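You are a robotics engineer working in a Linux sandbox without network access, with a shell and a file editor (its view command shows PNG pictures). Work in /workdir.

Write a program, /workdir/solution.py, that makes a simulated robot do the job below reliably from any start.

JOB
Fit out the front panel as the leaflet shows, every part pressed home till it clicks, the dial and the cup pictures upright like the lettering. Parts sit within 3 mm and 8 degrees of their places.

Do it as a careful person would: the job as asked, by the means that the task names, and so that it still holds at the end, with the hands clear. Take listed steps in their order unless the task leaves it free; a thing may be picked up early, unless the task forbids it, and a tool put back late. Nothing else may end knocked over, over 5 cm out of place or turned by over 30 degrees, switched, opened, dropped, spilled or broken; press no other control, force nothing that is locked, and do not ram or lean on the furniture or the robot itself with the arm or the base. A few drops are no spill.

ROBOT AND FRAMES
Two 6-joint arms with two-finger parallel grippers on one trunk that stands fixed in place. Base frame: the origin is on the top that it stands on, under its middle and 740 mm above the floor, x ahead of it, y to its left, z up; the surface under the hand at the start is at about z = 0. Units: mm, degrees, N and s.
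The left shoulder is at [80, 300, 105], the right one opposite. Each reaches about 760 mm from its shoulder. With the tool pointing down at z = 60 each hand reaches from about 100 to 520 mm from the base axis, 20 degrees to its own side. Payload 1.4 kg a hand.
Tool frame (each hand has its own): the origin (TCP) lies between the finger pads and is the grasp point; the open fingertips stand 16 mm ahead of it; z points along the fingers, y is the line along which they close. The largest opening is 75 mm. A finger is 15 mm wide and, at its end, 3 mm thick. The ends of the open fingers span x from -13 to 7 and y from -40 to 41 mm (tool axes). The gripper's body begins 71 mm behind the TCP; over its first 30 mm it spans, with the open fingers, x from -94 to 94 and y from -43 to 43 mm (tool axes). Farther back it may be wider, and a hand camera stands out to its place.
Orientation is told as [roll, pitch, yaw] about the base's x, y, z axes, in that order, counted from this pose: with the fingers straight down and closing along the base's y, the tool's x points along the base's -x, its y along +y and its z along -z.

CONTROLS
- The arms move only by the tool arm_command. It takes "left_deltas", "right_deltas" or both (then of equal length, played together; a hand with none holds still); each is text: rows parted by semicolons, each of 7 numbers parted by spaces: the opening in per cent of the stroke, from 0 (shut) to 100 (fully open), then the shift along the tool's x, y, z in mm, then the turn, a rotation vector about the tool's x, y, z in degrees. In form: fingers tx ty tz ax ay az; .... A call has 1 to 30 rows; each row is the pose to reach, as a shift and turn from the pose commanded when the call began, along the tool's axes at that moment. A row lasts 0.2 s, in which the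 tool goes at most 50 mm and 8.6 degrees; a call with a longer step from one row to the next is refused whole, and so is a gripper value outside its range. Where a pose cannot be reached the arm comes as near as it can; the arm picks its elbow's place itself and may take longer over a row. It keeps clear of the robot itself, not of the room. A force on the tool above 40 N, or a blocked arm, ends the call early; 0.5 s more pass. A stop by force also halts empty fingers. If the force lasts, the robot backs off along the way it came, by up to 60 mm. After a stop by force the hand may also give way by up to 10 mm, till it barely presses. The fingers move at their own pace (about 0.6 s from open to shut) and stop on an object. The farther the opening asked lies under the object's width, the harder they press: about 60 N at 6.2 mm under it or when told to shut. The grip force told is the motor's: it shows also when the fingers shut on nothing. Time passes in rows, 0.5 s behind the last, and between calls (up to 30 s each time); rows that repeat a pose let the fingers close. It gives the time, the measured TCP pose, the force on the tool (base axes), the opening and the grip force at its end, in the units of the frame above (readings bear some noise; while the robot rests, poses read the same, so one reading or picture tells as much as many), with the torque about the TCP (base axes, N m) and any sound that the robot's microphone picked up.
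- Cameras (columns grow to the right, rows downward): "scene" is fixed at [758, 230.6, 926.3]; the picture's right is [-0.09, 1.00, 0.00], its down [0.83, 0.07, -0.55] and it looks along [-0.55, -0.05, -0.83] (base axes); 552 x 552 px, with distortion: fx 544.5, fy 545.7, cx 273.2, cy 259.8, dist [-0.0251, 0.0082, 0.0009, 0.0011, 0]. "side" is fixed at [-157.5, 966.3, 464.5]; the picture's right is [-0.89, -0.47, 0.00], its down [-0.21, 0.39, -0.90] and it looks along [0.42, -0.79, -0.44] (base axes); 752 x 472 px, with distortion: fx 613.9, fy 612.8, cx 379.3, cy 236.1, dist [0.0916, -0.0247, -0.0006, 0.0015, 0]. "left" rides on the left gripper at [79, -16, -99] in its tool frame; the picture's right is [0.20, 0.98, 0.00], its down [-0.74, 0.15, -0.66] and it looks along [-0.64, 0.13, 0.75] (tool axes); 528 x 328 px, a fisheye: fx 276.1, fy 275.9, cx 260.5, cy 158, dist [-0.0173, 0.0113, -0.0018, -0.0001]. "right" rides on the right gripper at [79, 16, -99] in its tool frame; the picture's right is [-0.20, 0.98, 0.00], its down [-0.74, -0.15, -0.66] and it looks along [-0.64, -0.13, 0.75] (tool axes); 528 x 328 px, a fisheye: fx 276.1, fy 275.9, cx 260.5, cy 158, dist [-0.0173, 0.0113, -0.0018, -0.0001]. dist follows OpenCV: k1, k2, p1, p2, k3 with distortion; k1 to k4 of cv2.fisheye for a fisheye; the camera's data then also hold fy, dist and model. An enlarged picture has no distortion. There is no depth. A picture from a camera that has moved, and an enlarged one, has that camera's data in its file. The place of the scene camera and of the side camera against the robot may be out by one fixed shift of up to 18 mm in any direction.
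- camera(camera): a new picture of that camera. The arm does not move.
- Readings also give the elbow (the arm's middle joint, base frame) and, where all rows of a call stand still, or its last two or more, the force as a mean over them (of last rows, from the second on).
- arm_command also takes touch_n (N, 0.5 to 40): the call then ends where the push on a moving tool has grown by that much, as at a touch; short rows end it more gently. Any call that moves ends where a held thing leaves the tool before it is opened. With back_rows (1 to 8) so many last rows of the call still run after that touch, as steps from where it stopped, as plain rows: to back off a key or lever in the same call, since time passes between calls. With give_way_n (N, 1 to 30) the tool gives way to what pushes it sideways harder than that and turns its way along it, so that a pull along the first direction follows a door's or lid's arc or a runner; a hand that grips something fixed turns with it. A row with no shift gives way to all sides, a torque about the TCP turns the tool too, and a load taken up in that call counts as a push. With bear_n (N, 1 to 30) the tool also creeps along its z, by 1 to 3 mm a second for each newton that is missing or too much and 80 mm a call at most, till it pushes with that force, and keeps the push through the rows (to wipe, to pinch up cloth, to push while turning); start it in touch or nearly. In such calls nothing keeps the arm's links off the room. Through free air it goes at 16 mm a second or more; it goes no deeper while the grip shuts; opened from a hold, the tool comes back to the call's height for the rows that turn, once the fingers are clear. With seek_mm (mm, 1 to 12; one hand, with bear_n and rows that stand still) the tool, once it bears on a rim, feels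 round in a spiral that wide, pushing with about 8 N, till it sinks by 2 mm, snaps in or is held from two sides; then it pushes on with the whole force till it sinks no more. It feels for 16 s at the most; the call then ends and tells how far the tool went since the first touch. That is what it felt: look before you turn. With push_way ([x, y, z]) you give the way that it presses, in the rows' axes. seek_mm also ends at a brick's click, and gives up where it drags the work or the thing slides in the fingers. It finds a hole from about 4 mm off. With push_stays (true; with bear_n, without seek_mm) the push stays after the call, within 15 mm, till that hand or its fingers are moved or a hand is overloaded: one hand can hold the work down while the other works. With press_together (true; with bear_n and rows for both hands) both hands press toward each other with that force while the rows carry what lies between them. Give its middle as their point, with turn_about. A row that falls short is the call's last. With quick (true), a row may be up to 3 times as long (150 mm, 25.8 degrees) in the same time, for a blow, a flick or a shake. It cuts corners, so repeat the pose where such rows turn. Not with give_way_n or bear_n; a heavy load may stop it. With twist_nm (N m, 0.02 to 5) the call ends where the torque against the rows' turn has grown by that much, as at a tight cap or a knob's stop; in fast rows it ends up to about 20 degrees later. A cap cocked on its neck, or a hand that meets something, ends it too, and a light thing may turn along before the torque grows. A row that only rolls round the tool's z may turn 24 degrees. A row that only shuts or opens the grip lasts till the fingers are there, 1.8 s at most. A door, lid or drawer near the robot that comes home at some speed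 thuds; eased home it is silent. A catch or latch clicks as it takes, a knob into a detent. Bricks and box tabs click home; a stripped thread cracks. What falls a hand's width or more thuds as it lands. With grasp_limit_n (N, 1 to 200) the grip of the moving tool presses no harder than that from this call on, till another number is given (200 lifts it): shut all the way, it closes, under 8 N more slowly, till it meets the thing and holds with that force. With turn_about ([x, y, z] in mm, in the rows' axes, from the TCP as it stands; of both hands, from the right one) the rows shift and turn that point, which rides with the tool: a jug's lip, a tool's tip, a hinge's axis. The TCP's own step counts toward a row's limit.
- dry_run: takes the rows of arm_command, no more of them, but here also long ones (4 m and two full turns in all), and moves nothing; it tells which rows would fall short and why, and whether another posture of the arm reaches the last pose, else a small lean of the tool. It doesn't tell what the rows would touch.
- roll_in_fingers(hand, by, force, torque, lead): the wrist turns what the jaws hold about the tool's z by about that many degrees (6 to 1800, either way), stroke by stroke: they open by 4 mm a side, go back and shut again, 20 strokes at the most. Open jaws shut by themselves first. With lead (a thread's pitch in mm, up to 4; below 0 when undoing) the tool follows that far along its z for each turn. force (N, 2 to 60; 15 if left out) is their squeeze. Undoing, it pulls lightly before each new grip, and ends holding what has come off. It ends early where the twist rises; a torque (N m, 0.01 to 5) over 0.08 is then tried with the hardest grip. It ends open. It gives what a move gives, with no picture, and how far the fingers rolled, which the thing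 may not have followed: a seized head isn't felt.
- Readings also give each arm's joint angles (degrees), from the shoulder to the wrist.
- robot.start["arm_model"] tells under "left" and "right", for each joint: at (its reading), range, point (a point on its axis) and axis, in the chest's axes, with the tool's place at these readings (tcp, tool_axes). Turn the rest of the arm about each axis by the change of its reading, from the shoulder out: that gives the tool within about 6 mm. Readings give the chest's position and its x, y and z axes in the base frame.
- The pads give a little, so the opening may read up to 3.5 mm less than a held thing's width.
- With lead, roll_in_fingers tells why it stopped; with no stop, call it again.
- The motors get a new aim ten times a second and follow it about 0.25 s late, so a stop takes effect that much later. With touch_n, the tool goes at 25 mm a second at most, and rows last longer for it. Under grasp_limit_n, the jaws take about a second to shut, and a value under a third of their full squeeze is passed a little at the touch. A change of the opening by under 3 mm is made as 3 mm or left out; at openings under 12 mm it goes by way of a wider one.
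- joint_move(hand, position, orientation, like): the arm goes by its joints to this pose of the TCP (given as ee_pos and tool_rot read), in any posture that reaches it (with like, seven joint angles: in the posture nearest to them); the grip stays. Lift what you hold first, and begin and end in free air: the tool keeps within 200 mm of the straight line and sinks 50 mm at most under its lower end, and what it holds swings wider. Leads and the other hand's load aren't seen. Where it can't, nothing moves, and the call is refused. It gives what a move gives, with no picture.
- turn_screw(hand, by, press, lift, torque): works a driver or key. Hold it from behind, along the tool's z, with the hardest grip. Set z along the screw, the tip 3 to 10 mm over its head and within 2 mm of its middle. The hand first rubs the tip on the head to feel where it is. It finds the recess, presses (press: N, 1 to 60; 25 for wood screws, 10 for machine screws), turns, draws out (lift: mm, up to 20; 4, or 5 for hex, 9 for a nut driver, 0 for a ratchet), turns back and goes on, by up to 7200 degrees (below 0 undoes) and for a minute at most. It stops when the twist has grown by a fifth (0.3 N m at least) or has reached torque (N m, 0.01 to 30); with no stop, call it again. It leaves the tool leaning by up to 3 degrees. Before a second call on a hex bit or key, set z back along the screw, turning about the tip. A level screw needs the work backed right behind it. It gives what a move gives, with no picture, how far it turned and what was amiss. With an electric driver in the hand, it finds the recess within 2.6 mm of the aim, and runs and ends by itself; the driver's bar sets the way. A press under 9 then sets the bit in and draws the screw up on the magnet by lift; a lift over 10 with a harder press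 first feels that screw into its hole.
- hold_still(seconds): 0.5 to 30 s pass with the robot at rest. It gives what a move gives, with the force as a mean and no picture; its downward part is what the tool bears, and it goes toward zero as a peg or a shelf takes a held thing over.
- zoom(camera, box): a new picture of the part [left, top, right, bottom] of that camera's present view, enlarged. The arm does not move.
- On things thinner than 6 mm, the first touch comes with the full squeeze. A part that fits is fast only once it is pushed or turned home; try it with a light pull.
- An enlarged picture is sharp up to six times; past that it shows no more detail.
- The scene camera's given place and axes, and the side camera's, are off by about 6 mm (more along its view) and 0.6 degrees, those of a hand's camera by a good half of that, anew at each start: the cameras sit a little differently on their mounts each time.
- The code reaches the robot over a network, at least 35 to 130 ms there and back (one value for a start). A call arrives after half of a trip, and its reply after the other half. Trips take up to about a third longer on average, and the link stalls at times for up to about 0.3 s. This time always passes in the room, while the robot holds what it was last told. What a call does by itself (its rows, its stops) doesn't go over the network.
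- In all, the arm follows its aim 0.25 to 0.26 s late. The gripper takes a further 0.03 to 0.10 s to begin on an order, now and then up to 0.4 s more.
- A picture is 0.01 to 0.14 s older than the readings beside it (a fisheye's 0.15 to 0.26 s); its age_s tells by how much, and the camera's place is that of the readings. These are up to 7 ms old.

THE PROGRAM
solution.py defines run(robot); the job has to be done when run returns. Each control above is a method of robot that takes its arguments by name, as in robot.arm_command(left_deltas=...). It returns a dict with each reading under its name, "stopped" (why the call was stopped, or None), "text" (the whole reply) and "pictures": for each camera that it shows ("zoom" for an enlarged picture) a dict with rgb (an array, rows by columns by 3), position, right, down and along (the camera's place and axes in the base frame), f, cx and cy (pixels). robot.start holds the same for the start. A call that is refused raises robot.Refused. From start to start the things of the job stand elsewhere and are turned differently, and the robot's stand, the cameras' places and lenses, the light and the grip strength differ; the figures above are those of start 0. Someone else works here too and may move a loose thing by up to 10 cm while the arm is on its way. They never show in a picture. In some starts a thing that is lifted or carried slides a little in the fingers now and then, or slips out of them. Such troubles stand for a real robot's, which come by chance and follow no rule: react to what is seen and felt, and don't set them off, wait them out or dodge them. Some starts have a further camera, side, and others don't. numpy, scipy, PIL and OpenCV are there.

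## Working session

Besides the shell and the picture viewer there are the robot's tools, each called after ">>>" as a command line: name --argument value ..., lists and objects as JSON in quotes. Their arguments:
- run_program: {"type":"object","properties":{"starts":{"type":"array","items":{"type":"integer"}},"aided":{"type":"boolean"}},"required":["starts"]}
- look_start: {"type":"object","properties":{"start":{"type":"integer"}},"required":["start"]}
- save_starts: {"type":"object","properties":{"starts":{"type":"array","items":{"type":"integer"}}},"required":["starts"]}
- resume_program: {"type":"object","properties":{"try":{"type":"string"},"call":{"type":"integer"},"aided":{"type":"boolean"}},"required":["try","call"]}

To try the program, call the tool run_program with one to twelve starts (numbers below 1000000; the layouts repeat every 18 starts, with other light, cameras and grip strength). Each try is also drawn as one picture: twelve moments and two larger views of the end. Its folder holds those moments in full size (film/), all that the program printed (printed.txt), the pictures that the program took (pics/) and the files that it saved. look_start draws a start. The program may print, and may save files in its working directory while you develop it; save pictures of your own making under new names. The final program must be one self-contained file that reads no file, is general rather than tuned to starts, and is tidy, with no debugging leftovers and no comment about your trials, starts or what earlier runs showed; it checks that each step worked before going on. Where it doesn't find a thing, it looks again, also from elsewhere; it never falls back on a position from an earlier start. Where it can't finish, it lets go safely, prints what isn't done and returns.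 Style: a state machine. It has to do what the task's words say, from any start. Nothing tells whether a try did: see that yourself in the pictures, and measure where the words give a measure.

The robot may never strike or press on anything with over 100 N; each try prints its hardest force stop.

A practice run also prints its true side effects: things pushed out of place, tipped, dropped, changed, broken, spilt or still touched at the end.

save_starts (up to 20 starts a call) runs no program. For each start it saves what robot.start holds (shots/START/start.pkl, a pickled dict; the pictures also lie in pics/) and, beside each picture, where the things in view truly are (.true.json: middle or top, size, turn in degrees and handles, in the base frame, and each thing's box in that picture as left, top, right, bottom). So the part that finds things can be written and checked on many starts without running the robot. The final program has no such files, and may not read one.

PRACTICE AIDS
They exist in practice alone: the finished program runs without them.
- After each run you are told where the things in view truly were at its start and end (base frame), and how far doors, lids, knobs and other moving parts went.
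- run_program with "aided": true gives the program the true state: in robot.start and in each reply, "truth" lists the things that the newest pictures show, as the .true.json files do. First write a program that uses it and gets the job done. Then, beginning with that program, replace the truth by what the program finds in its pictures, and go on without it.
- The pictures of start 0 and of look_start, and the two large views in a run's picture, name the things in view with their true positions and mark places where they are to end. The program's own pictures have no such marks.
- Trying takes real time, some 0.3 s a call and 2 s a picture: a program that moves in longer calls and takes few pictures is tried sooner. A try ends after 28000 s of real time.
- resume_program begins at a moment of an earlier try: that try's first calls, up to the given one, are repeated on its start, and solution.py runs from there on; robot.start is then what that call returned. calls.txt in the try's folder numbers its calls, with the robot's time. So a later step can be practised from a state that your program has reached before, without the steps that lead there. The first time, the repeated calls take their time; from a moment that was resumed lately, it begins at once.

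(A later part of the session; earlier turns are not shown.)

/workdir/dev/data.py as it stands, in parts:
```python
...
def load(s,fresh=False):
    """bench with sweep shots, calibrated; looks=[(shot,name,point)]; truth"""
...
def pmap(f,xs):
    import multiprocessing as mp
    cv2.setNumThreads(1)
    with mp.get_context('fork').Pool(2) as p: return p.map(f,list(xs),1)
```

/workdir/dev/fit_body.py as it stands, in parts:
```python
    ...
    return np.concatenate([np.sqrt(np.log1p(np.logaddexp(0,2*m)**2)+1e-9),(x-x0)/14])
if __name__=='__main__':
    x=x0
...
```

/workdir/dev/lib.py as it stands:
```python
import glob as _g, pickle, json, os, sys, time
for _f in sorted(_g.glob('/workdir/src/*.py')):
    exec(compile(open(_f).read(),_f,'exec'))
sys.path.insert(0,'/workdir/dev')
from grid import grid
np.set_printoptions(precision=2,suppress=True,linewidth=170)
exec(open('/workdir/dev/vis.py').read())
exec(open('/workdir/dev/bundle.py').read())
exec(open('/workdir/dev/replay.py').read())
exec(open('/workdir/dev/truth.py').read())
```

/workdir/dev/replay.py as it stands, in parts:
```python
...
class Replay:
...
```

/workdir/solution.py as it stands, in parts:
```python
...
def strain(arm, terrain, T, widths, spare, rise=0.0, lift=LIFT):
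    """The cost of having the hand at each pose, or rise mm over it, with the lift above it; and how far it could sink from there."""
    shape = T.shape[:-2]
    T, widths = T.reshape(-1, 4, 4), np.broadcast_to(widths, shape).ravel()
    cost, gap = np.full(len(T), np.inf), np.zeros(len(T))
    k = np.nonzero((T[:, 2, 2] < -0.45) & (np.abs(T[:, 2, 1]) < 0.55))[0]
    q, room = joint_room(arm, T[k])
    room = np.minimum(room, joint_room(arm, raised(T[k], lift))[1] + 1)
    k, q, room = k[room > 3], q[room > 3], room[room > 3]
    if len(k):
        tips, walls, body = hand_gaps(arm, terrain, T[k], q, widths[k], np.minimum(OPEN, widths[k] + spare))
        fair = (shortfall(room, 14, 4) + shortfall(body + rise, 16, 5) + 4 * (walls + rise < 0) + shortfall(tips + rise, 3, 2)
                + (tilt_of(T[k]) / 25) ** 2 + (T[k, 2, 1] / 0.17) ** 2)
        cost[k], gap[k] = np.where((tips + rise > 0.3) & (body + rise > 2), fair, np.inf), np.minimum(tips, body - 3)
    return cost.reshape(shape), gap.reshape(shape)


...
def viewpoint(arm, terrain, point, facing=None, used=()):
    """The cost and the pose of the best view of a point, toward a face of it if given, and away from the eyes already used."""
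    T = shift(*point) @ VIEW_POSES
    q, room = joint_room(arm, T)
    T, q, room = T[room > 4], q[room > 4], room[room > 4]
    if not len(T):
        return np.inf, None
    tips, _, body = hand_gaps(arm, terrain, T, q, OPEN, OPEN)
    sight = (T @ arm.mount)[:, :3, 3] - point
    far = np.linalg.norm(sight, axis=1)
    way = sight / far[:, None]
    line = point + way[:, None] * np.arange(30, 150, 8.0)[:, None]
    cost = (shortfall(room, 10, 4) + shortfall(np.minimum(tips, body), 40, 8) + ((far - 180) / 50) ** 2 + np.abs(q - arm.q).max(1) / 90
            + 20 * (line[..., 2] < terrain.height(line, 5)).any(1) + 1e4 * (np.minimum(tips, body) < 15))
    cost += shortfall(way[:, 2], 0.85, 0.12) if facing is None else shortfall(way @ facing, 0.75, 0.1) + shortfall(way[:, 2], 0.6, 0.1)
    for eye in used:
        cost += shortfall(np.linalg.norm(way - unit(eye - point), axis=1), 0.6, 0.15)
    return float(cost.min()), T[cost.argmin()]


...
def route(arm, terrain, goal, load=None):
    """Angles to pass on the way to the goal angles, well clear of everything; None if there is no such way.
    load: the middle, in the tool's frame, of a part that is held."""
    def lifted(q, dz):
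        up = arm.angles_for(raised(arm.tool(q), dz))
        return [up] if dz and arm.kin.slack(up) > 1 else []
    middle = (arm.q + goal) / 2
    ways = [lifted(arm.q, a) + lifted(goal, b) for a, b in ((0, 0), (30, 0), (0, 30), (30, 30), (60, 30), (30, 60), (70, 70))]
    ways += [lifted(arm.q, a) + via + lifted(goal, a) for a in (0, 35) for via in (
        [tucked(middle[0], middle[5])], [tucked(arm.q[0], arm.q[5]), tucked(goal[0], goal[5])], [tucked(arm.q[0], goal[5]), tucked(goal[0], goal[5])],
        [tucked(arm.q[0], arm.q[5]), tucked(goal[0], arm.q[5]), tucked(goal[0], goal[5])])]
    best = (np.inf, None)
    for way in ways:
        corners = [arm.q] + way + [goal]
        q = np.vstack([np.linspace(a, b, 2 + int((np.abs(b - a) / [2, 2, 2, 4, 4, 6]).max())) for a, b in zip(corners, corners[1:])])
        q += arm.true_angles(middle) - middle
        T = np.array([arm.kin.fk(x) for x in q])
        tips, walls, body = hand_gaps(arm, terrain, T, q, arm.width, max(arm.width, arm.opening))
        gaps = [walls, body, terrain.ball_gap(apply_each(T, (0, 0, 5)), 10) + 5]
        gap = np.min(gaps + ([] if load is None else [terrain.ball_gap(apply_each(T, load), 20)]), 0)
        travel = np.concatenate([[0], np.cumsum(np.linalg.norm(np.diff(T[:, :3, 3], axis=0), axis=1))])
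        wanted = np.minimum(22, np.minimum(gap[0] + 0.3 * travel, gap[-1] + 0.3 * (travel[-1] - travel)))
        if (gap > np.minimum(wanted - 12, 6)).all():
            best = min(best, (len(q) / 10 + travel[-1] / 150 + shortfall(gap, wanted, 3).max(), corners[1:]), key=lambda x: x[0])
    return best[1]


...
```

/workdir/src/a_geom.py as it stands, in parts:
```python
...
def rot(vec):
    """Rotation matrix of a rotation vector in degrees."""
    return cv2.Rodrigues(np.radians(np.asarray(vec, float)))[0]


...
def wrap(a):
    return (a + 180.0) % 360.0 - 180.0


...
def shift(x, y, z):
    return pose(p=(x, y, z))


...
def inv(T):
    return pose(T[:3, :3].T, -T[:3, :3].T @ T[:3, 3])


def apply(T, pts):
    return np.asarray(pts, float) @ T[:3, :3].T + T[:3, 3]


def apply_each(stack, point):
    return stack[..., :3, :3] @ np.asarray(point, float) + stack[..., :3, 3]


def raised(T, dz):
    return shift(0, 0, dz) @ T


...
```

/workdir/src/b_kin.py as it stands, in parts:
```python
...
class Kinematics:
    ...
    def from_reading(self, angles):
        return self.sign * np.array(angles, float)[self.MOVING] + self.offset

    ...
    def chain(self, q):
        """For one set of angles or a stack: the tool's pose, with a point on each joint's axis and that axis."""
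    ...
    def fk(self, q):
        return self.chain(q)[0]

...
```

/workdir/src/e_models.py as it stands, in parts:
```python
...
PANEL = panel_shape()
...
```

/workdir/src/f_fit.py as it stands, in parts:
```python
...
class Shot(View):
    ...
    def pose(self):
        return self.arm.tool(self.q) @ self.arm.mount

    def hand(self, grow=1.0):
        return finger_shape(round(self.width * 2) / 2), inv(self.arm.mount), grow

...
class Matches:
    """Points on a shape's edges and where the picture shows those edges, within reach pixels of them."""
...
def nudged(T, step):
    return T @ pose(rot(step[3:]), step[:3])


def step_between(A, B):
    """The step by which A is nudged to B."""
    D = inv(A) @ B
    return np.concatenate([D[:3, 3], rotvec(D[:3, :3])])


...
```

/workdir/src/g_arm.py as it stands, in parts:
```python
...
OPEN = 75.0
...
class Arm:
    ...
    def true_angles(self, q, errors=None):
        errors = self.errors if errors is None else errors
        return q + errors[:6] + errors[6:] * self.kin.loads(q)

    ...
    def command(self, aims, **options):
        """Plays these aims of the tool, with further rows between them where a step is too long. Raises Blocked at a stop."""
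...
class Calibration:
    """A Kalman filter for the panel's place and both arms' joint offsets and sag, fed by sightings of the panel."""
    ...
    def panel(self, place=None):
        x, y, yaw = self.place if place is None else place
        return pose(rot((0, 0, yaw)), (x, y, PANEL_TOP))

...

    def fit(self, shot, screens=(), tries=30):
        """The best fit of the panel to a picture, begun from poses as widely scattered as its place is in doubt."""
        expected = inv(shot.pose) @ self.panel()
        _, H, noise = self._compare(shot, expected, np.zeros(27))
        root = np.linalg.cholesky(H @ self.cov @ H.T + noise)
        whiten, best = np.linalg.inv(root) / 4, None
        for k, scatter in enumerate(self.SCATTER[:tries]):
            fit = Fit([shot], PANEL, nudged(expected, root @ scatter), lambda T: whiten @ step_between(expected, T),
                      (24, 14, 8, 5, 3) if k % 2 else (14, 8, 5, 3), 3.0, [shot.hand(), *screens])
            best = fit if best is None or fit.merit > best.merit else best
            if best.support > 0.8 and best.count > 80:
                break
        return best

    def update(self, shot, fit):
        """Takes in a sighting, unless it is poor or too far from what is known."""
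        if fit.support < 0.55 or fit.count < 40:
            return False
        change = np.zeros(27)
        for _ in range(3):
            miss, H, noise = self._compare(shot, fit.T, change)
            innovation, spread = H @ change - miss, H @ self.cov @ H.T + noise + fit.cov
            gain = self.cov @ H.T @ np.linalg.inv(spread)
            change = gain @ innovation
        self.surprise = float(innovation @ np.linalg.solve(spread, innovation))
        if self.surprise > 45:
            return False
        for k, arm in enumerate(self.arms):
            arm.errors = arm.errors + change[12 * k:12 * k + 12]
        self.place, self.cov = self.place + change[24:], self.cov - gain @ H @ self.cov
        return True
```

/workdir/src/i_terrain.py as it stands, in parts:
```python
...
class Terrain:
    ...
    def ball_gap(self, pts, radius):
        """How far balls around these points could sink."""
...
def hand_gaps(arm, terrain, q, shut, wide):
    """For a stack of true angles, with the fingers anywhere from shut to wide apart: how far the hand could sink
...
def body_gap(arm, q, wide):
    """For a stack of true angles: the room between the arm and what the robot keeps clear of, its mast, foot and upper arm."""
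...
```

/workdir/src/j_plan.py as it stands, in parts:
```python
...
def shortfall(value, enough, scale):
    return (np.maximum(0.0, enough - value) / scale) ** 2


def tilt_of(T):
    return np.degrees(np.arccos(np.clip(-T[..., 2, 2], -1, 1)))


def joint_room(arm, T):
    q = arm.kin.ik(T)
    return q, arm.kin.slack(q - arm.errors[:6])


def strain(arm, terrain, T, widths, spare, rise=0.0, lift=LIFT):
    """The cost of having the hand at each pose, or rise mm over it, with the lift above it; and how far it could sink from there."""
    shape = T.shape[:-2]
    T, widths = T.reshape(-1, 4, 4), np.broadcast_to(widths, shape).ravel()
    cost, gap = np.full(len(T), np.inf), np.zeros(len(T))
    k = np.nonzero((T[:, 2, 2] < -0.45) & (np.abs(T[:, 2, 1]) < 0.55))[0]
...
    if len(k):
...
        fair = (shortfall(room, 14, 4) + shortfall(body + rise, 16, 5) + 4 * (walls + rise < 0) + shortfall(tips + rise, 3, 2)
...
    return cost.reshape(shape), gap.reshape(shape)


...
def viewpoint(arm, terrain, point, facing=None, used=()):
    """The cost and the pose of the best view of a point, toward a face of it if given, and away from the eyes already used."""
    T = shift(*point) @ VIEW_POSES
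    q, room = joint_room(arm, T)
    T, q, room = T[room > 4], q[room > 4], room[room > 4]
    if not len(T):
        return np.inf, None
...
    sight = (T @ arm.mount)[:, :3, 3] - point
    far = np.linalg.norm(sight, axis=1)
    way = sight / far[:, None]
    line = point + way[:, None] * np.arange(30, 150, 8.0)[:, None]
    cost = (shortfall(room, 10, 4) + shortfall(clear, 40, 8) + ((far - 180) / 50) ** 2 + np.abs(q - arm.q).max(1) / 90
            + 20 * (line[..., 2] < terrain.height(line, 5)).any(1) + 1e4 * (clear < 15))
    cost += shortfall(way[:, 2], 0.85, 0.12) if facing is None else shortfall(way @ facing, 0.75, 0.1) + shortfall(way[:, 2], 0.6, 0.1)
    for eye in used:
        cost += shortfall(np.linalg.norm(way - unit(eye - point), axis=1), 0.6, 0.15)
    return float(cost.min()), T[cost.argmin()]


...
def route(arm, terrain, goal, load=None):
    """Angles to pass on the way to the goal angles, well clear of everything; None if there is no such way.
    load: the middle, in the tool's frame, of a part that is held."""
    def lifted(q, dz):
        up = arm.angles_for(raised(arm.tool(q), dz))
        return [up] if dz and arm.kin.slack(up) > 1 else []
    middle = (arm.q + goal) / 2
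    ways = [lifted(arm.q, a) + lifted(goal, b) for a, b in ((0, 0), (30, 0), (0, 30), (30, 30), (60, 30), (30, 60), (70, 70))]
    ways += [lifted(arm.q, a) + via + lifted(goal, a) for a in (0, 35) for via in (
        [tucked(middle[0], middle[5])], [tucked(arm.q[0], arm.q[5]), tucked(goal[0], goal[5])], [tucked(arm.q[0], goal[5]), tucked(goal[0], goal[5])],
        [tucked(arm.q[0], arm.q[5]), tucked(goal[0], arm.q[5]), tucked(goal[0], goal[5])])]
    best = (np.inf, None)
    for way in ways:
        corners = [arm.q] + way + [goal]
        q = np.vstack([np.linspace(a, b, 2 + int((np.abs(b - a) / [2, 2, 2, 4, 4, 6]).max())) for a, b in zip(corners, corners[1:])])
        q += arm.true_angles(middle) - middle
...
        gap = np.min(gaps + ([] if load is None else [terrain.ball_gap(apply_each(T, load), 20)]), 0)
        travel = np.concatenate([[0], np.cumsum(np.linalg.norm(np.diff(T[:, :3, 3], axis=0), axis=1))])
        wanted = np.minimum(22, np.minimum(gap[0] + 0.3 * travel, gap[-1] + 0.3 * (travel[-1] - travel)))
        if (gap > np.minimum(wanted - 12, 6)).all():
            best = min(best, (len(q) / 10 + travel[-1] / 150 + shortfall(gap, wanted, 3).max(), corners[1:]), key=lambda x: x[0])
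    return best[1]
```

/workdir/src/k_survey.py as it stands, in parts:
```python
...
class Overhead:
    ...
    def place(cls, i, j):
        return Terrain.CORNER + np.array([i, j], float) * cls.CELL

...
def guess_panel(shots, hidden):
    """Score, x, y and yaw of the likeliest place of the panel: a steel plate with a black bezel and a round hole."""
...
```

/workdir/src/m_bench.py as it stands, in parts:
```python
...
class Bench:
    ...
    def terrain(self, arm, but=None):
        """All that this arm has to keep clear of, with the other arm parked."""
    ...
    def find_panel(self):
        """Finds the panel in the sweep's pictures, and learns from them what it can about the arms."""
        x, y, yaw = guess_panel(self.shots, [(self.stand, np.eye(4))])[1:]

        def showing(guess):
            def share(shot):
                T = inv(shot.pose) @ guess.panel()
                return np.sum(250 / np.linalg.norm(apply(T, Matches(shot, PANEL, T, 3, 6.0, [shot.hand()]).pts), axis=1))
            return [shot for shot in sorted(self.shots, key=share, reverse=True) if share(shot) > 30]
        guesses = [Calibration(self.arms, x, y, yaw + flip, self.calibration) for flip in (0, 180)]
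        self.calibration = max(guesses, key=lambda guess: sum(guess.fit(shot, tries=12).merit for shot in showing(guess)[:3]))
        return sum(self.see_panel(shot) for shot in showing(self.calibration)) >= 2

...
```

```bash
cd /workdir
python3 - <<'E'
p='src/j_plan.py'; s=open(p).read()
s=s.replace('''        tips, walls, body = hand_gaps(arm, terrain, T[k], q, widths[k], np.minimum(OPEN, widths[k] + spare))
        fair = (shortfall(room, 14, 4) + shortfall(body + rise, 16, 5) + 4 * (walls + rise < 0) + shortfall(tips + rise, 3, 2)
                + (tilt_of(T[k]) / 25) ** 2 + (T[k, 2, 1] / 0.17) ** 2)
        cost[k], gap[k] = np.where((tips + rise > 0.3) & (body + rise > 2), fair, np.inf), np.minimum(tips, body - 3)''',
'''        wide = np.minimum(OPEN, widths[k] + spare)
        tips, walls, body = hand_gaps(arm, terrain, q, widths[k], wide)
        own = np.minimum(body_gap(arm, q, wide), body_gap(arm, above, wide))
        fair = (shortfall(room, 14, 4) + shortfall(body + rise, 16, 5) + 4 * (walls + rise < 0) + shortfall(tips + rise, 3, 2)
                + shortfall(own, 22, 4) + (tilt_of(T[k]) / 25) ** 2 + (T[k, 2, 1] / 0.17) ** 2)
        cost[k], gap[k] = np.where((tips + rise > 0.3) & (body + rise > 2) & (own > 0), fair, np.inf), np.minimum(tips, body - 3)''')
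s=s.replace('''    q, room = joint_room(arm, T[k])
    room = np.minimum(room, joint_room(arm, raised(T[k], lift))[1] + 1)
    k, q, room = k[room > 3], q[room > 3], room[room > 3]
''','''    (q, room), (above, room_above) = joint_room(arm, T[k]), joint_room(arm, raised(T[k], lift))
    room = np.minimum(room, room_above + 1)
    k, q, above, room = (x[room > 3] for x in (k, q, above, room))
''')
s=s.replace("    tips, _, body = hand_gaps(arm, terrain, T, q, OPEN, OPEN)\n","    tips, _, body = hand_gaps(arm, terrain, q, OPEN, OPEN)\n    clear = np.minimum.reduce([tips, body, body_gap(arm, q, OPEN)])\n")
s=s.replace("shortfall(np.minimum(tips, body), 40, 8)","shortfall(clear, 40, 8)").replace("1e4 * (np.minimum(tips, body) < 15))","1e4 * (clear < 15))")
s=s.replace('''        T = np.array([arm.kin.fk(x) for x in q])
        tips, walls, body = hand_gaps(arm, terrain, T, q, arm.width, max(arm.width, arm.opening))
        gaps = [walls, body, terrain.ball_gap(apply_each(T, (0, 0, 5)), 10) + 5]''','''        T, wide = arm.kin.fk(q), max(arm.width, arm.opening)
        tips, walls, body = hand_gaps(arm, terrain, q, arm.width, wide)
        gaps = [walls, body, body_gap(arm, q, wide), terrain.ball_gap(apply_each(T, (0, 0, 5)), 10) + 5]''')
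open(p,'w').write(s)
E
cat > /tmp/t.py <<'E'
exec(open('/workdir/dev/data.py').read())
def f(s):
    b,looks,truth=load(s)
    for a in b.arms: a.errors=np.concatenate([np.zeros(6),a.SAG])
    x,y,yaw=guess_panel(b.shots,[(b.stand,np.eye(4))])[1:]
    tp=[t for t in truth if t['name']=='front panel'][0]
    out=f"{s} guess {x:.0f} {y:.0f} {yaw} true {tp['centre'][:2]} {tp['yaw']%360}"
    for flip in (0,180):
        g=Calibration(b.arms,x,y,yaw+flip)
        def share(shot):
            T=inv(shot.pose)@g.panel(); return np.sum(250/np.linalg.norm(apply(T,Matches(shot,PANEL,T,3,6.0,[shot.hand()]).pts),axis=1))
        sh=[x for x in sorted(b.shots,key=share,reverse=True) if share(x)>30]
        out+=f'\n   {flip} '+' '.join(f'{F.support:.2f}/{F.count}' for F in (g.fit(x) for x in sh[:6]))
    return out
for o in pmap(f,range(18)): print(o)
E
time python3 /tmp/t.py
```

```text
0 guess 233 193 260 true [240.0, 197.0] 260.0
   0 0.98/491 0.98/351 0.97/379 0.95/491 0.93/461 0.97/232
   180 0.79/493 0.78/356 0.81/361 0.82/484 0.79/451 0.76/231
1 guess 213 221 260 true [214.0, 224.0] 261.0
   0 0.97/446 0.98/323 0.97/371 0.84/304 0.97/319 0.94/163
   180 0.79/442 0.79/325 0.79/364 0.69/303 0.89/314 0.80/169
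2 guess 237 145 268 true [255.0, 147.0] 270.0
   0 0.97/518 0.94/389 0.95/577 0.93/590 0.96/301 0.97/224
   180 0.75/517 0.87/371 0.80/569 0.79/589 0.77/303 0.77/219
3 guess 245 -3 268 true [258.0, -18.0] 267.0
   0 0.96/569 0.95/575 0.98/484 0.98/497 0.99/481 0.97/424
   180 0.76/569 0.77/573 0.84/492 0.79/470 0.82/496 0.79/442
4 guess 257 101 272 true [255.0, 90.0] 270.0
   0 0.98/503 0.94/532 0.93/604 0.97/442 0.98/427 0.99/295
   180 0.80/498 0.78/532 0.77/612 0.82/423 0.83/410 0.88/288
5 guess 253 -59 268 true [266.0, -59.0] 268.0
   0 0.87/602 0.91/475 0.93/527 0.85/465 0.89/462 0.95/366
   180 0.72/600 0.75/476 0.73/529 0.72/485 0.75/471 0.85/360
6 guess 209 205 264 true [220.0, 203.0] 266.0
   0 0.97/463 0.95/356 0.98/308 0.95/512 0.98/396 0.94/181
   180 0.79/458 0.79/337 0.76/312 0.81/510 0.86/399 0.79/180
7 guess 297 229 64 true [303.0, 228.0] 62.0
   0 0.97/526 0.98/447 0.92/584 0.98/302 0.96/365 0.99/303
   180 0.75/529 0.81/429 0.80/587 0.87/312 0.80/297 0.79/283
8 guess 193 -247 276 true [202.0, -222.0] 276.0
   0 0.98/380 0.99/310 0.93/235 0.92/447 0.94/323 0.86/127
   180 0.75/383 0.79/316 0.69/259 0.78/461 0.84/329 0.87/123
9 guess 197 -51 264 true [200.0, -54.0] 264.0
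   0 0.92/539 0.94/566 0.84/452 0.95/491 0.97/385 0.88/311
   180 0.76/540 0.75/566 0.82/484 0.68/445 0.83/384 0.72/330
10 guess 225 -19 272 true [234.0, -10.0] 272.0
   0 0.86/625 0.95/599 0.96/447 0.98/477 0.98/461 0.96/308
   180 0.78/624 0.78/599 0.80/434 0.85/484 0.90/456 0.77/308
11 guess 213 -15 268 true [215.0, -18.0] 266.0
   0 0.96/608 0.85/551 0.78/524 0.98/481 0.94/431 0.94/380
   180 0.78/607 0.71/555 0.62/523 0.87/474 0.81/449 0.76/389
12 guess 233 9 80 true [246.0, 2.0] 84.0
   0 0.84/620 0.81/549 0.94/489 0.77/397 0.90/457 0.94/462
   180 0.68/620 0.73/555 0.80/495 0.57/404 0.80/452 0.75/446
13 guess 229 109 280 true [238.0, 109.0] 279.0
   0 0.95/457 0.92/460 0.87/526 0.78/587 0.93/367 0.85/258
   180 0.77/451 0.79/453 0.74/527 0.63/587 0.80/348 0.69/244
14 guess 209 -31 276 true [217.0, -26.0] 276.0
   0 0.94/621 0.90/558 0.88/484 0.95/454 0.99/456 0.94/332
   180 0.77/625 0.74/553 0.74/465 0.82/466 0.89/456 0.76/332
15 guess 225 -231 268 true [230.0, -231.0] 267.0
   0 0.98/426 0.95/348 0.92/401 0.98/293 0.92/328 0.92/179
   180 0.76/435 0.76/329 0.80/310 0.82/423 0.80/346 0.80/174
16 guess 193 129 268 true [192.0, 117.0] 267.0
   0 0.97/480 0.98/427 0.85/551 0.89/507 0.97/308 0.94/219
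   180 0.81/463 0.83/432 0.69/550 0.72/520 0.79/303 0.76/221
17 guess 189 25 264 true [201.0, 34.0] 262.0
   0 0.97/619 0.97/540 0.98/427 0.98/385 0.99/466 0.97/447
   180 0.80/617 0.80/516 0.80/392 0.83/413 0.85/472 0.82/429
real	0m57.821s
user	1m50.526s
sys	0m1.790s
```

```bash
cd /workdir && python3 - <<'E'
p='src/m_bench.py'; s=open(p).read()
s=s.replace("sum(guess.fit(shot, tries=12).merit for shot in showing(guess)[:3])","sum(guess.fit(shot).merit for shot in showing(guess)[:5])")
open(p,'w').write(s)
p='src/g_arm.py'; s=open(p).read()
s=s.replace("def fit(self, shot, screens=(), tries=30):","def fit(self, shot, screens=()):").replace("enumerate(self.SCATTER[:tries])","enumerate(self.SCATTER)").replace("best.support > 0.8 and best.count > 80","best.support > 0.88 and best.count > 80")
s=s.replace("if fit.support < 0.55 or fit.count < 40:","if fit.support < 0.7 or fit.count < 40:")
open(p,'w').write(s)
E
cat > /tmp/t.py <<'E'
exec(open('/workdir/dev/data.py').read())
def f(s):
    b,looks,truth=load(s,True)
    tp=[t for t in truth if t['name']=='front panel'][0]; c=b.calibration
    return f"{s} {sum(b.c['oks'])}/{len(b.c['oks'])} d {c.place[:2]-tp['centre'][:2]} {wrap(c.place[2]-tp['yaw']):.1f} sd {np.sqrt(np.diag(c.cov))[-3:]} L {b.arms[0].errors[:6].round(1)} R {b.arms[1].errors[:6].round(1)}"
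for o in pmap(f,range(18)): print(o)
E
time python3 /tmp/t.py
```

```text
0 8/8 d [-6.12  1.49] 0.2 sd [0.62 0.79 0.16] L [-0.2 -0.1 -0.8  1.7 -0.9  0.4] R [ 0.1  1.5 -2.3  2.2  0.  -2.4]
1 7/8 d [-12.03  -3.34] -0.7 sd [0.55 0.76 0.2 ] L [-1.1 -0.2 -0.6  2.6 -1.3 -3.3] R [-0.8  0.7 -0.8  4.   0.  -3.4]
2 8/8 d [19.67 -3.46] -0.9 sd [0.67 0.82 0.16] L [-0.7  0.1 -1.7 -4.1 -1.6 -7.4] R [-0.7  0.1 -1.8 -2.3  0.5  0.7]
3 8/8 d [ 6.64 -1.06] -0.7 sd [0.78 0.78 0.15] L [-1.   0.2 -1.8 -1.7 -1.3  1.5] R [-0.6  0.2 -1.2 -0.2  0.7  4.2]
4 8/8 d [10.57  2.27] 1.8 sd [0.79 0.9  0.16] L [ 2.5  0.6 -1.9  0.   2.5 -2.6] R [ 1.5  0.  -1.9 -3.6  1.5 -1.1]
5 7/8 d [ 1.22 -0.14] 0.3 sd [0.83 0.91 0.17] L [ 0.2  0.2 -1.4  0.8 -0.7 -2.1] R [ 0.5  0.4 -1.7  0.2  1.  -0.7]
6 8/8 d [ 1.85 -0.17] -1.1 sd [0.63 0.75 0.17] L [-1.   0.  -1.3 -0.3 -1.1  0.5] R [-0.9  0.8 -1.4  1.4 -0.1 -1.1]
7 8/8 d [-5.55 -2.71] -0.8 sd [0.66 0.97 0.17] L [-0.5 -0.2 -1.   1.3  0.1 -1.3] R [-0.8  0.9 -1.2  2.9 -0.2 -2.7]
8 8/8 d [10.2   4.96] 2.0 sd [0.62 0.75 0.2 ] L [ 2.3  0.1 -0.7  1.5  1.1  2.4] R [ 1.9 -0.1 -1.3 -2.5  0.8  1.9]
9 7/8 d [-7.18 -0.03] -0.2 sd [0.88 0.77 0.17] L [-0.8  1.4 -1.9  1.9 -1.5  2.4] R [-0.1  0.4 -1.1  2.1  0.1 -0.9]
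10 8/8 d [-9.35  2.13] 0.4 sd [0.87 0.78 0.17] L [-0.5  0.3 -0.6  2.9 -3.3 -3.1] R [ 0.4  0.  -0.9  1.8 -0.1  1.4]
11 7/8 d [5.21 3.68] 1.5 sd [0.87 0.77 0.17] L [ 1.7  0.2 -1.1  1.   0.3  0.6] R [ 1.5  0.5 -1.9 -2.  -0.9 -4.1]
12 7/8 d [ 1.44 -6.46] -1.4 sd [0.86 0.83 0.17] L [-1.4  0.4 -1.7 -1.7  1.4  3. ] R [-0.1  0.5 -1.2  1.7  4.2  0.7]
13 7/8 d [-3.44 -0.68] -0.1 sd [0.77 0.82 0.17] L [-0.9  0.2 -1.2  0.9 -1.2 -0.2] R [ 0.2  1.  -1.5  1.3  0.8 -2. ]
14 8/8 d [-3.44  0.68] 1.2 sd [0.9  0.79 0.18] L [ 1.1  0.  -0.9  2.3 -0.2 -1.9] R [ 1.4 -0.1 -1.3  0.   1.6 -0. ]
15 8/8 d [-4.03 -1.19] -0.7 sd [0.54 0.83 0.21] L [-0.3  0.8 -1.9  2.  -1.1 -1.2] R [-0.5  0.2 -1.4  1.5  0.1  1. ]
16 8/8 d [ 9.91 -1.6 ] 1.3 sd [0.78 0.83 0.18] L [ 1.4  0.8 -2.4 -0.6  1.4 -2. ] R [ 1.3 -1.1 -0.7 -3.2  2.7  0.1]
17 8/8 d [6.91 9.39] 2.5 sd [0.94 0.8  0.19] L [ 1.   0.1 -1.1  1.  -4.   0.7] R [ 1.8  0.6 -2.  -3.9 -1.3  0.5]
real	1m27.318s
user	2m44.931s
sys	0m2.202s
```

```bash
cd /workdir && cat > dev/an_cal.py <<'E'
exec(open('/workdir/dev/data.py').read())
def sightings(s):
    cf=f'/workdir/cache/sight{s}.pkl'; b,looks,truth=load(s)
    if not os.path.exists(cf):
        out=[]
        for x in b.shots+b.cal_shots+[l[0] for l in looks]:
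            T=inv(x.pose)@b.calibration.panel()
            if len(Matches(x,PANEL,T,3,3.0,[x.hand()]).pts)<100: continue
            F=b.calibration.fit(x)
            if F.support>0.85: out.append((b.arms.index(x.arm),x.q,F.T,F.cov))
        pickle.dump(out,open(cf,'wb'))
    return b,pickle.load(open(cf,'rb')),[t for t in truth if t['name']=='front panel'][0]
def solve(b,obs,tp,sb,sm,fix=False):
    sd=np.array(([2.5]*6+[0.01,0.08,0.1,0.5,0.6,1.0]+list(sb)+list(sm))*2+([.5,.5,.3] if fix else [50,50,10]))
    def res(x,parts=False):
        r=[]; P=pose(rot((0,0,tp['yaw']+x[-1])),(tp['centre'][0]+x[-3],tp['centre'][1]+x[-2],34))
        for k,q,T,cov in obs:
            a=b.arms[k]; e=x[21*k:21*k+21]; M=nudged(a.mount,e[15:21])
            tool=shift(*e[12:15])@a.tool(q,e[:12]+np.r_[np.zeros(6),a.SAG])
            miss=step_between(T,inv(tool@M)@P); L=np.eye(6); L[:3,3:]=np.cross(inv(a.mount@T)[:3,3],np.eye(3)).T*math.radians(1)
            N=L@np.diag([1,1,1,.35,.35,.35])**2@L.T+cov
            r.append(np.linalg.solve(np.linalg.cholesky(N),miss))
        return np.array(r) if parts else np.concatenate(r+[x/sd])
    x=np.zeros(45)
    for _ in range(3):
        r=res(x); J=np.array([(res(x+1e-3*e)-r)/1e-3 for e in np.eye(45)]).T; x=x-np.linalg.lstsq(J,r,rcond=None)[0]
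    return x,(res(x,True)**2).mean()
def f(s):
    b,obs,tp=sightings(s); z=[1e-3]*3
    x0,c0=solve(b,obs,tp,z,z+z); x1,c1=solve(b,obs,tp,[10]*3,z+z); x2,c2=solve(b,obs,tp,z,[4,4,4,1,1,1]); x3,c3=solve(b,obs,tp,[10]*3,z+z,True)
    return f"{s} n{len(obs)} chi {c0:.2f} base {c1:.2f} mount {c2:.2f} fixed {c3:.2f} yaw {x1[-1]:.1f} L {x3[12:15].round()} R {x3[33:36].round()} off {x3[:6].round(1)} {x3[21:27].round(1)} base {b.arms[0].kin.base.round()} {b.arms[1].kin.base.round()}"
if __name__=='__main__':
    for o in pmap(f,range(18)): print(o)
E
time python3 dev/an_cal.py
```

```text
0 n18 chi 0.38 base 0.37 mount 0.24 fixed 0.37 yaw 0.2 L [ 6. -1. -0.] R [4. 0. 2.] off [-0.3 -0.1 -0.9  1.7 -0.9  0.5] [-0.2  1.  -1.4  1.6  0.  -2.5] base [ 60. 300. 105.] [  60. -300.  105.]
1 n13 chi 0.30 base 0.28 mount 0.18 fixed 0.27 yaw -0.3 L [11.  2. -1.] R [15. -0.  2.] off [-0.6 -0.1 -0.8  2.8 -1.3 -3.4] [-0.4  1.4 -1.1  3.8  0.  -3.6] base [ 60. 300. 105.] [  60. -300.  105.]
2 n16 chi 0.53 base 0.47 mount 0.35 fixed 0.47 yaw -0.6 L [-22.   0.   2.] R [-12.  -1.   5.] off [ 0.2  0.2 -1.2 -4.5 -1.6 -7.4] [ 0.3  0.2 -1.  -3.3  0.5  0.8] base [ 60. 300. 105.] [  60. -300.  105.]
3 n18 chi 0.34 base 0.27 mount 0.19 fixed 0.27 yaw -0.3 L [-10.  -1.   3.] R [-3. -1.  3.] off [-0.5  0.2 -1.1 -2.4 -1.2  1.4] [-0.   0.1 -0.6 -0.9  0.7  4.2] base [ 60. 300. 105.] [  60. -300.  105.]
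4 n17 chi 0.74 base 0.66 mount 0.55 fixed 0.66 yaw 1.1 L [-4.  4. -2.] R [-21.   2.   3.] off [ 0.6  0.7 -2.4  0.5  2.5 -2.8] [ 0.1  0.4 -1.4 -4.3  1.5 -0.8] base [ 60. 300. 105.] [  60. -300.  105.]
5 n14 chi 0.26 base 0.23 mount 0.17 fixed 0.23 yaw 0.2 L [1. 2. 3.] R [-2.  1.  3.] off [-0.2  0.3 -0.9  0.3 -0.6 -2.2] [ 0.3  0.4 -1.2 -0.3  1.  -0.6] base [ 60. 300. 105.] [  60. -300.  105.]
6 n16 chi 0.32 base 0.29 mount 0.21 fixed 0.29 yaw -0.8 L [-4. -3.  1.] R [ 7. -1.  3.] off [ 0.1  0.  -1.1 -0.5 -1.1  0.6] [-0.   0.2 -0.3  0.6 -0.1 -1.2] base [ 60. 300. 105.] [  60. -300.  105.]
7 n19 chi 0.39 base 0.39 mount 0.30 fixed 0.39 yaw -0.6 L [ 5. -0. -1.] R [12.  0.  1.] off [ 0.2 -0.2 -1.2  1.4  0.1 -1.2] [-0.2  0.8 -0.9  2.8 -0.2 -2.8] base [ 60. 300. 105.] [  60. -300.  105.]
8 n14 chi 0.27 base 0.25 mount 0.18 fixed 0.25 yaw 1.3 L [8. 2. 2.] R [-13.  -0.   1.] off [ 0.3  0.4 -0.4  1.   1.1  2.2] [ 0.1 -0.  -1.1 -2.7  0.8  1.9] base [ 60. 300. 105.] [  60. -300.  105.]
9 n13 chi 0.44 base 0.40 mount 0.36 fixed 0.40 yaw 0.1 L [ 6. -1.  3.] R [ 7.  0. -0.] off [-0.5  1.1 -1.1  1.4 -1.4  2.5] [-0.2  0.5 -1.2  2.1  0.1 -1.1] base [ 60. 300. 105.] [  60. -300.  105.]
10 n17 chi 0.29 base 0.29 mount 0.20 fixed 0.29 yaw 0.5 L [11. -1. -0.] R [ 7. -1.  1.] off [-0.9  0.4 -0.7  2.9 -3.3 -3. ] [-0.   0.1 -0.7  1.5 -0.1  1.4] base [ 60. 300. 105.] [  60. -300.  105.]
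11 n12 chi 0.23 base 0.20 mount 0.17 fixed 0.20 yaw 1.1 L [3. 1. 2.] R [-13.   0.   4.] off [ 0.2  0.2 -0.6  0.5  0.3  0.5] [-0.1  0.4 -1.  -2.9 -1.  -4.2] base [ 60. 300. 105.] [  60. -300.  105.]
12 n12 chi 0.54 base 0.42 mount 0.41 fixed 0.42 yaw -1.1 L [-10.   1.   5.] R [5. 4. 1.] off [ 0.1  0.5 -0.8 -2.8  1.3  3.2] [ 0.8  0.3 -1.1  1.6  4.1  0.2] base [ 60. 300. 105.] [  60. -300.  105.]
13 n15 chi 0.45 base 0.36 mount 0.27 fixed 0.36 yaw -0.0 L [ 3. -1. -0.] R [4. 3. 2.] off [-0.5  0.2 -1.3  0.9 -1.2  0.1] [ 0.   0.4 -0.8  0.8  0.8 -2.2] base [ 60. 300. 105.] [  60. -300.  105.]
14 n16 chi 0.38 base 0.30 mount 0.29 fixed 0.30 yaw 0.7 L [10.  4.  1.] R [-2.  1.  2.] off [-0.2  0.4 -0.9  2.2 -0.1 -2. ] [ 0.5  0.2 -0.8 -0.5  1.6  0.3] base [ 60. 300. 105.] [  60. -300.  105.]
15 n16 chi 0.53 base 0.51 mount 0.35 fixed 0.51 yaw -0.6 L [-3.  1.  2.] R [ 5. -1. -1.] off [ 0.4  1.5 -2.   1.8 -1.1 -1.1] [ 0.1  0.3 -1.5  1.6  0.1  0.9] base [ 60. 300. 105.] [  60. -300.  105.]
16 n15 chi 0.62 base 0.47 mount 0.43 fixed 0.47 yaw 0.9 L [-6.  5. -1.] R [-19.   1.   6.] off [ 0.   0.9 -2.6 -0.4  1.4 -2.2] [ 0.3 -0.2 -0.1 -4.4  2.6  0.3] base [ 60. 300. 105.] [  60. -300.  105.]
17 n14 chi 0.46 base 0.36 mount 0.31 fixed 0.36 yaw 1.8 L [ 3. -5.  0.] R [-19.  -2.   5.] off [-1.   0.  -1.   1.  -4.   0.9] [-0.5  0.  -0.6 -4.9 -1.4  0.6] base [ 60. 300. 105.] [  60. -300.  105.]
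real	0m48.427s
user	1m29.877s
sys	0m2.219s
```

```bash
cd /workdir && cat > /tmp/t.py <<'E'
exec(open('/workdir/dev/an_cal.py').read().split("def solve")[0])
def solve(b,obs,tp,kind):
    sd=np.array(([2.5]*6+[0.01,0.08,0.1,0.5,0.6,1.0]+[12]*3+[1.5,1.5,1.5,.3,.3,.3])*2+[.4,.4,.3])
    def res(x,parts=False):
        r=[]; P=pose(rot((0,0,tp['yaw']+x[-1])),(tp['centre'][0]+x[-3],tp['centre'][1]+x[-2],34))
        for k,q,T,cov in obs:
            a=b.arms[k]; e=x[21*k:21*k+21]; M=nudged(a.mount,e[15:21])
            tool,J,AX=a.kin.chain(a.true_angles(q,e[:12]+np.r_[np.zeros(6),a.SAG])); d=e[12:15]
            v={'none':0*d,'base':d,'azim':rot((0,0,q[0]))@d,'wrist':d[0]*AX[4]+d[1]*np.cross(AX[5],AX[4])+d[2]*AX[5],'tool':tool[:3,:3]@d}[kind]
            miss=step_between(T,inv(shift(*v)@tool@M)@P); L=np.eye(6); L[:3,3:]=np.cross(inv(a.mount@T)[:3,3],np.eye(3)).T*math.radians(1)
            N=L@np.diag([1,1,1,.35,.35,.35])**2@L.T+cov
            r.append(np.linalg.solve(np.linalg.cholesky(N),miss))
        return np.array(r) if parts else np.concatenate(r+[x/sd])
    x=np.zeros(45)
    for _ in range(3):
        r=res(x); J=np.array([(res(x+1e-3*e)-r)/1e-3 for e in np.eye(45)]).T; x=x-np.linalg.lstsq(J,r,rcond=None)[0]
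    return x,(res(x)**2).sum()
def f(s):
    b,obs,tp=sightings(s); R={k:solve(b,obs,tp,k) for k in ('none','base','azim','wrist','tool')}
    return R
Rs=pmap(f,range(18))
for k in Rs[0]: print(k,np.array([R[k][1] for R in Rs]).round())
for k in ('base','azim','wrist'):
    X=np.array([R[k][0][21*a:21*a+21] for R in Rs for a in (0,1)])
    print(k,'mean',X.mean(0),'\n sd',X.std(0))
    C=np.linalg.lstsq(np.c_[X[:,:6],np.ones(len(X))],X[:,12:15],rcond=None); print(C[0].T,np.sqrt(C[1]/len(X)))
E
time python3 /tmp/t.py
```

```text
none [104. 239. 550.  80. 211.  22.  43. 103. 239.  67. 124.  54.  79.  44.  59.  70. 201. 158.]
base [33. 29. 55. 28. 69. 18. 24. 41. 24. 30. 31. 19. 34. 27. 29. 43. 50. 34.]
azim [ 92. 208. 527.  72. 190.  19.  39.  92. 211.  55. 116.  44.  61.  33.  56.  63. 171. 116.]
wrist [ 89. 215. 456.  62. 157.  18.  37.  98. 214.  57. 112.  35.  49.  37.  55.  60. 150. 116.]
tool [ 95. 222. 477.  72. 198.  19.  40. 101. 218.  62. 120.  44.  66.  43.  58.  65. 169. 146.]
base mean [-0.03  0.09 -0.66 -0.24  0.01 -0.58 -0.    0.02  0.01  0.07 -0.18  0.   -0.57  0.42  2.3   0.04  0.3  -0.    0.04  0.03  0.01] 
 sd [ 0.37  0.41  0.46  2.23  1.51  2.26  0.    0.02  0.02  0.16  0.15  0.   10.    2.04  1.86  0.91  0.36  0.46  0.1   0.11  0.17]
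[[-1.41  0.51  3.79  4.24  0.25  0.14  2.94]
 [-1.31  0.25 -1.14  0.05  1.19 -0.38 -0.62]
 [ 0.57  2.86  3.02 -0.65 -0.18  0.09  3.95]] [1.59 1.06 0.65]
azim mean [ 0.25 -0.   -0.56 -0.21  0.02 -0.48  0.    0.01  0.01  0.05 -0.09  0.    0.03 -0.12  1.99 -0.09  0.82 -0.18  0.    0.01  0.01] 
 sd [1.13 0.91 0.86 2.44 1.51 2.6  0.   0.03 0.05 0.27 0.28 0.   4.54 3.93 2.89 1.27 1.58 1.01 0.17 0.11 0.17]
[[-0.25 -0.92  1.84  2.13  0.11 -0.19  1.48]
 [-1.11 -0.15  2.   -0.28  1.21 -0.01  1.2 ]
 [-0.02  2.96  3.82 -0.36 -0.06  0.15  4.17]] [1.13 2.54 0.8 ]
wrist mean [ 0.22  0.08 -0.6  -0.22  0.01 -0.53  0.    0.01 -0.   -0.03 -0.14  0.    0.46  0.23 -2.5  -0.2   0.71  0.57  0.05 -0.01  0.01] 
 sd [1.01 0.85 1.02 2.77 1.51 2.55 0.   0.03 0.03 0.26 0.25 0.   4.   3.62 4.72 1.08 1.13 0.92 0.11 0.11 0.13]
[[ 0.47  1.17  0.11 -1.53  0.01 -0.04 -0.03]
 [-0.42 -2.82 -0.87  0.09  0.78 -0.43 -0.18]
 [-0.   -4.04 -3.33  1.23  0.01  0.01 -3.9 ]] [1.31 3.07 0.86]
real	0m40.782s
user	1m17.989s
sys	0m1.227s
```

```bash
cd /workdir && cat > /tmp/t2.py <<'E'
exec(open('/tmp/t.py').read().split("def f(s)")[0])
def f(s):
    b,obs,tp=sightings(s); x=solve(b,obs,tp,'base')[0]; r=Replay(DIRS[s]); out=[]
    for k,a in enumerate(b.arms):
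        q0=a.kin.from_reading(r.start[a.hand+'_joint angles']); e=x[21*k:21*k+21]
        cam=np.array(r.start['pictures'][a.hand]['position']); T=a.kin.fk(q0)
        out.append(np.r_[e[12:15],a.kin.fk(q0+e[:6])[:3,3]-T[:3,3],a.tool(q0,e[:12]+np.r_[np.zeros(6),a.SAG])[:3,3]-T[:3,3],apply(inv(T),cam)-[79.2,-16.3*a.side,-99.8],np.array(r.start[a.hand+'_ee_pos'])-T[:3,3],e[:6]])
    return out
X=np.array(pmap(f,range(18))).reshape(36,-1); np.save('/tmp/X.npy',X)
print('shift | offset effect | with sag | cam odd | ee-fk | offsets'); print(X[:14].round(1))
print((X[:,:3]+X[:,3:6]).mean(0),(X[:,:3]+X[:,3:6]).std(0)); print((X[:,:3]+X[:,6:9]).mean(0),(X[:,:3]+X[:,6:9]).std(0))
E
time python3 /tmp/t2.py
```

```text
shift | offset effect | with sag | cam odd | ee-fk | offsets
[[  6.4  -1.1   0.1  -4.4   1.9   5.6  -7.2   1.9  -0.3   1.2  -1.6  -0.1   0.3  -0.2   0.1  -0.1  -0.4  -0.6   1.6  -0.7   0.6]
 [  4.7   0.1   4.3  -1.3  -3.4  -1.6  -4.9  -3.5  -6.6   0.1   0.2   0.1  -0.    0.1  -0.   -0.3   0.8  -0.6   0.9   0.   -2.4]
 [ 11.    2.   -0.5  -8.6  -1.4   5.5 -11.4  -1.3   0.6  -1.2  -2.3   0.1  -0.5  -0.2   0.1  -0.4  -0.3  -0.5   2.5  -1.2  -3.3]
 [ 16.5  -0.2   4.1 -11.7  -5.3  -2.8 -15.4  -5.3  -7.1  -0.3  -0.   -0.2  -0.1   0.1  -0.2  -0.4   1.1  -0.1   3.    0.1  -3.5]
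 [-22.5   0.8   3.4  24.6  -0.2   0.6  21.7  -0.2  -3.8   1.1   1.7   0.   -0.   -0.2  -0.1   0.3   0.   -0.9  -4.9  -1.3  -7.3]
 [-11.3  -1.6   4.2  16.7   1.7   1.1  13.6   1.6  -4.3   0.1  -0.   -0.2   0.1  -0.1   0.1   0.3  -0.1  -0.7  -3.4   0.4   0.9]
 [ -9.4  -1.1   3.5  13.5   2.2   2.1  10.2   2.3  -4.   -1.7   0.8   0.4  -0.4  -0.2  -0.2  -0.3  -0.2  -0.7  -2.5  -1.1   1.4]
 [ -3.1  -1.2   3.2   5.5   1.2   1.8   2.6   1.1  -3.4  -0.4   0.2   0.3  -0.1  -0.3  -0.5  -0.1  -0.3  -0.3  -1.    0.6   4.1]
 [ -4.4   4.7  -0.2   7.2  -4.3   4.3   4.   -4.3  -1.1  -1.2  -1.4   0.5   0.5   0.2  -0.5   0.9   0.6  -1.9   0.1   2.6  -2.6]
 [-20.9   2.3   3.2  22.2  -4.9   1.1  19.   -4.9  -4.6  -0.4   0.1   0.5   0.3   0.1  -0.3  -0.1  -0.1  -0.9  -4.4   1.4  -0.8]
 [  1.4   1.4   2.3   1.4  -0.8   2.4  -1.7  -0.8  -1.9  -2.1   0.3  -0.2  -0.1   0.1   0.3  -0.1   0.   -0.6   0.3  -0.5  -2.2]
 [ -1.9   1.1   3.6   5.2  -2.5   1.1   1.9  -2.5  -3.3  -0.1   0.2  -0.   -0.2  -0.1  -0.    0.1   0.1  -0.6  -0.7   0.9  -0.7]
 [ -3.7  -3.    1.5   6.2   4.3   3.4   3.3   4.4  -1.9  -1.1  -1.5  -0.1  -0.2  -0.2  -0.    0.2  -0.2  -0.8  -0.7  -0.8   0.6]
 [  7.5  -1.1   2.8  -1.5  -0.3   0.5  -4.7  -0.4  -4.1  -0.5  -0.4   0.2   0.1  -0.2  -0.    0.    0.1  -0.1   0.5  -0.2  -1.1]]
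[ 3.11 -0.2   4.26] [1.66 2.14 1.19]
[-0.03 -0.19 -1.21] [1.57 2.18 1.36]
real	0m13.577s
user	0m25.262s
sys	0m0.990s
```

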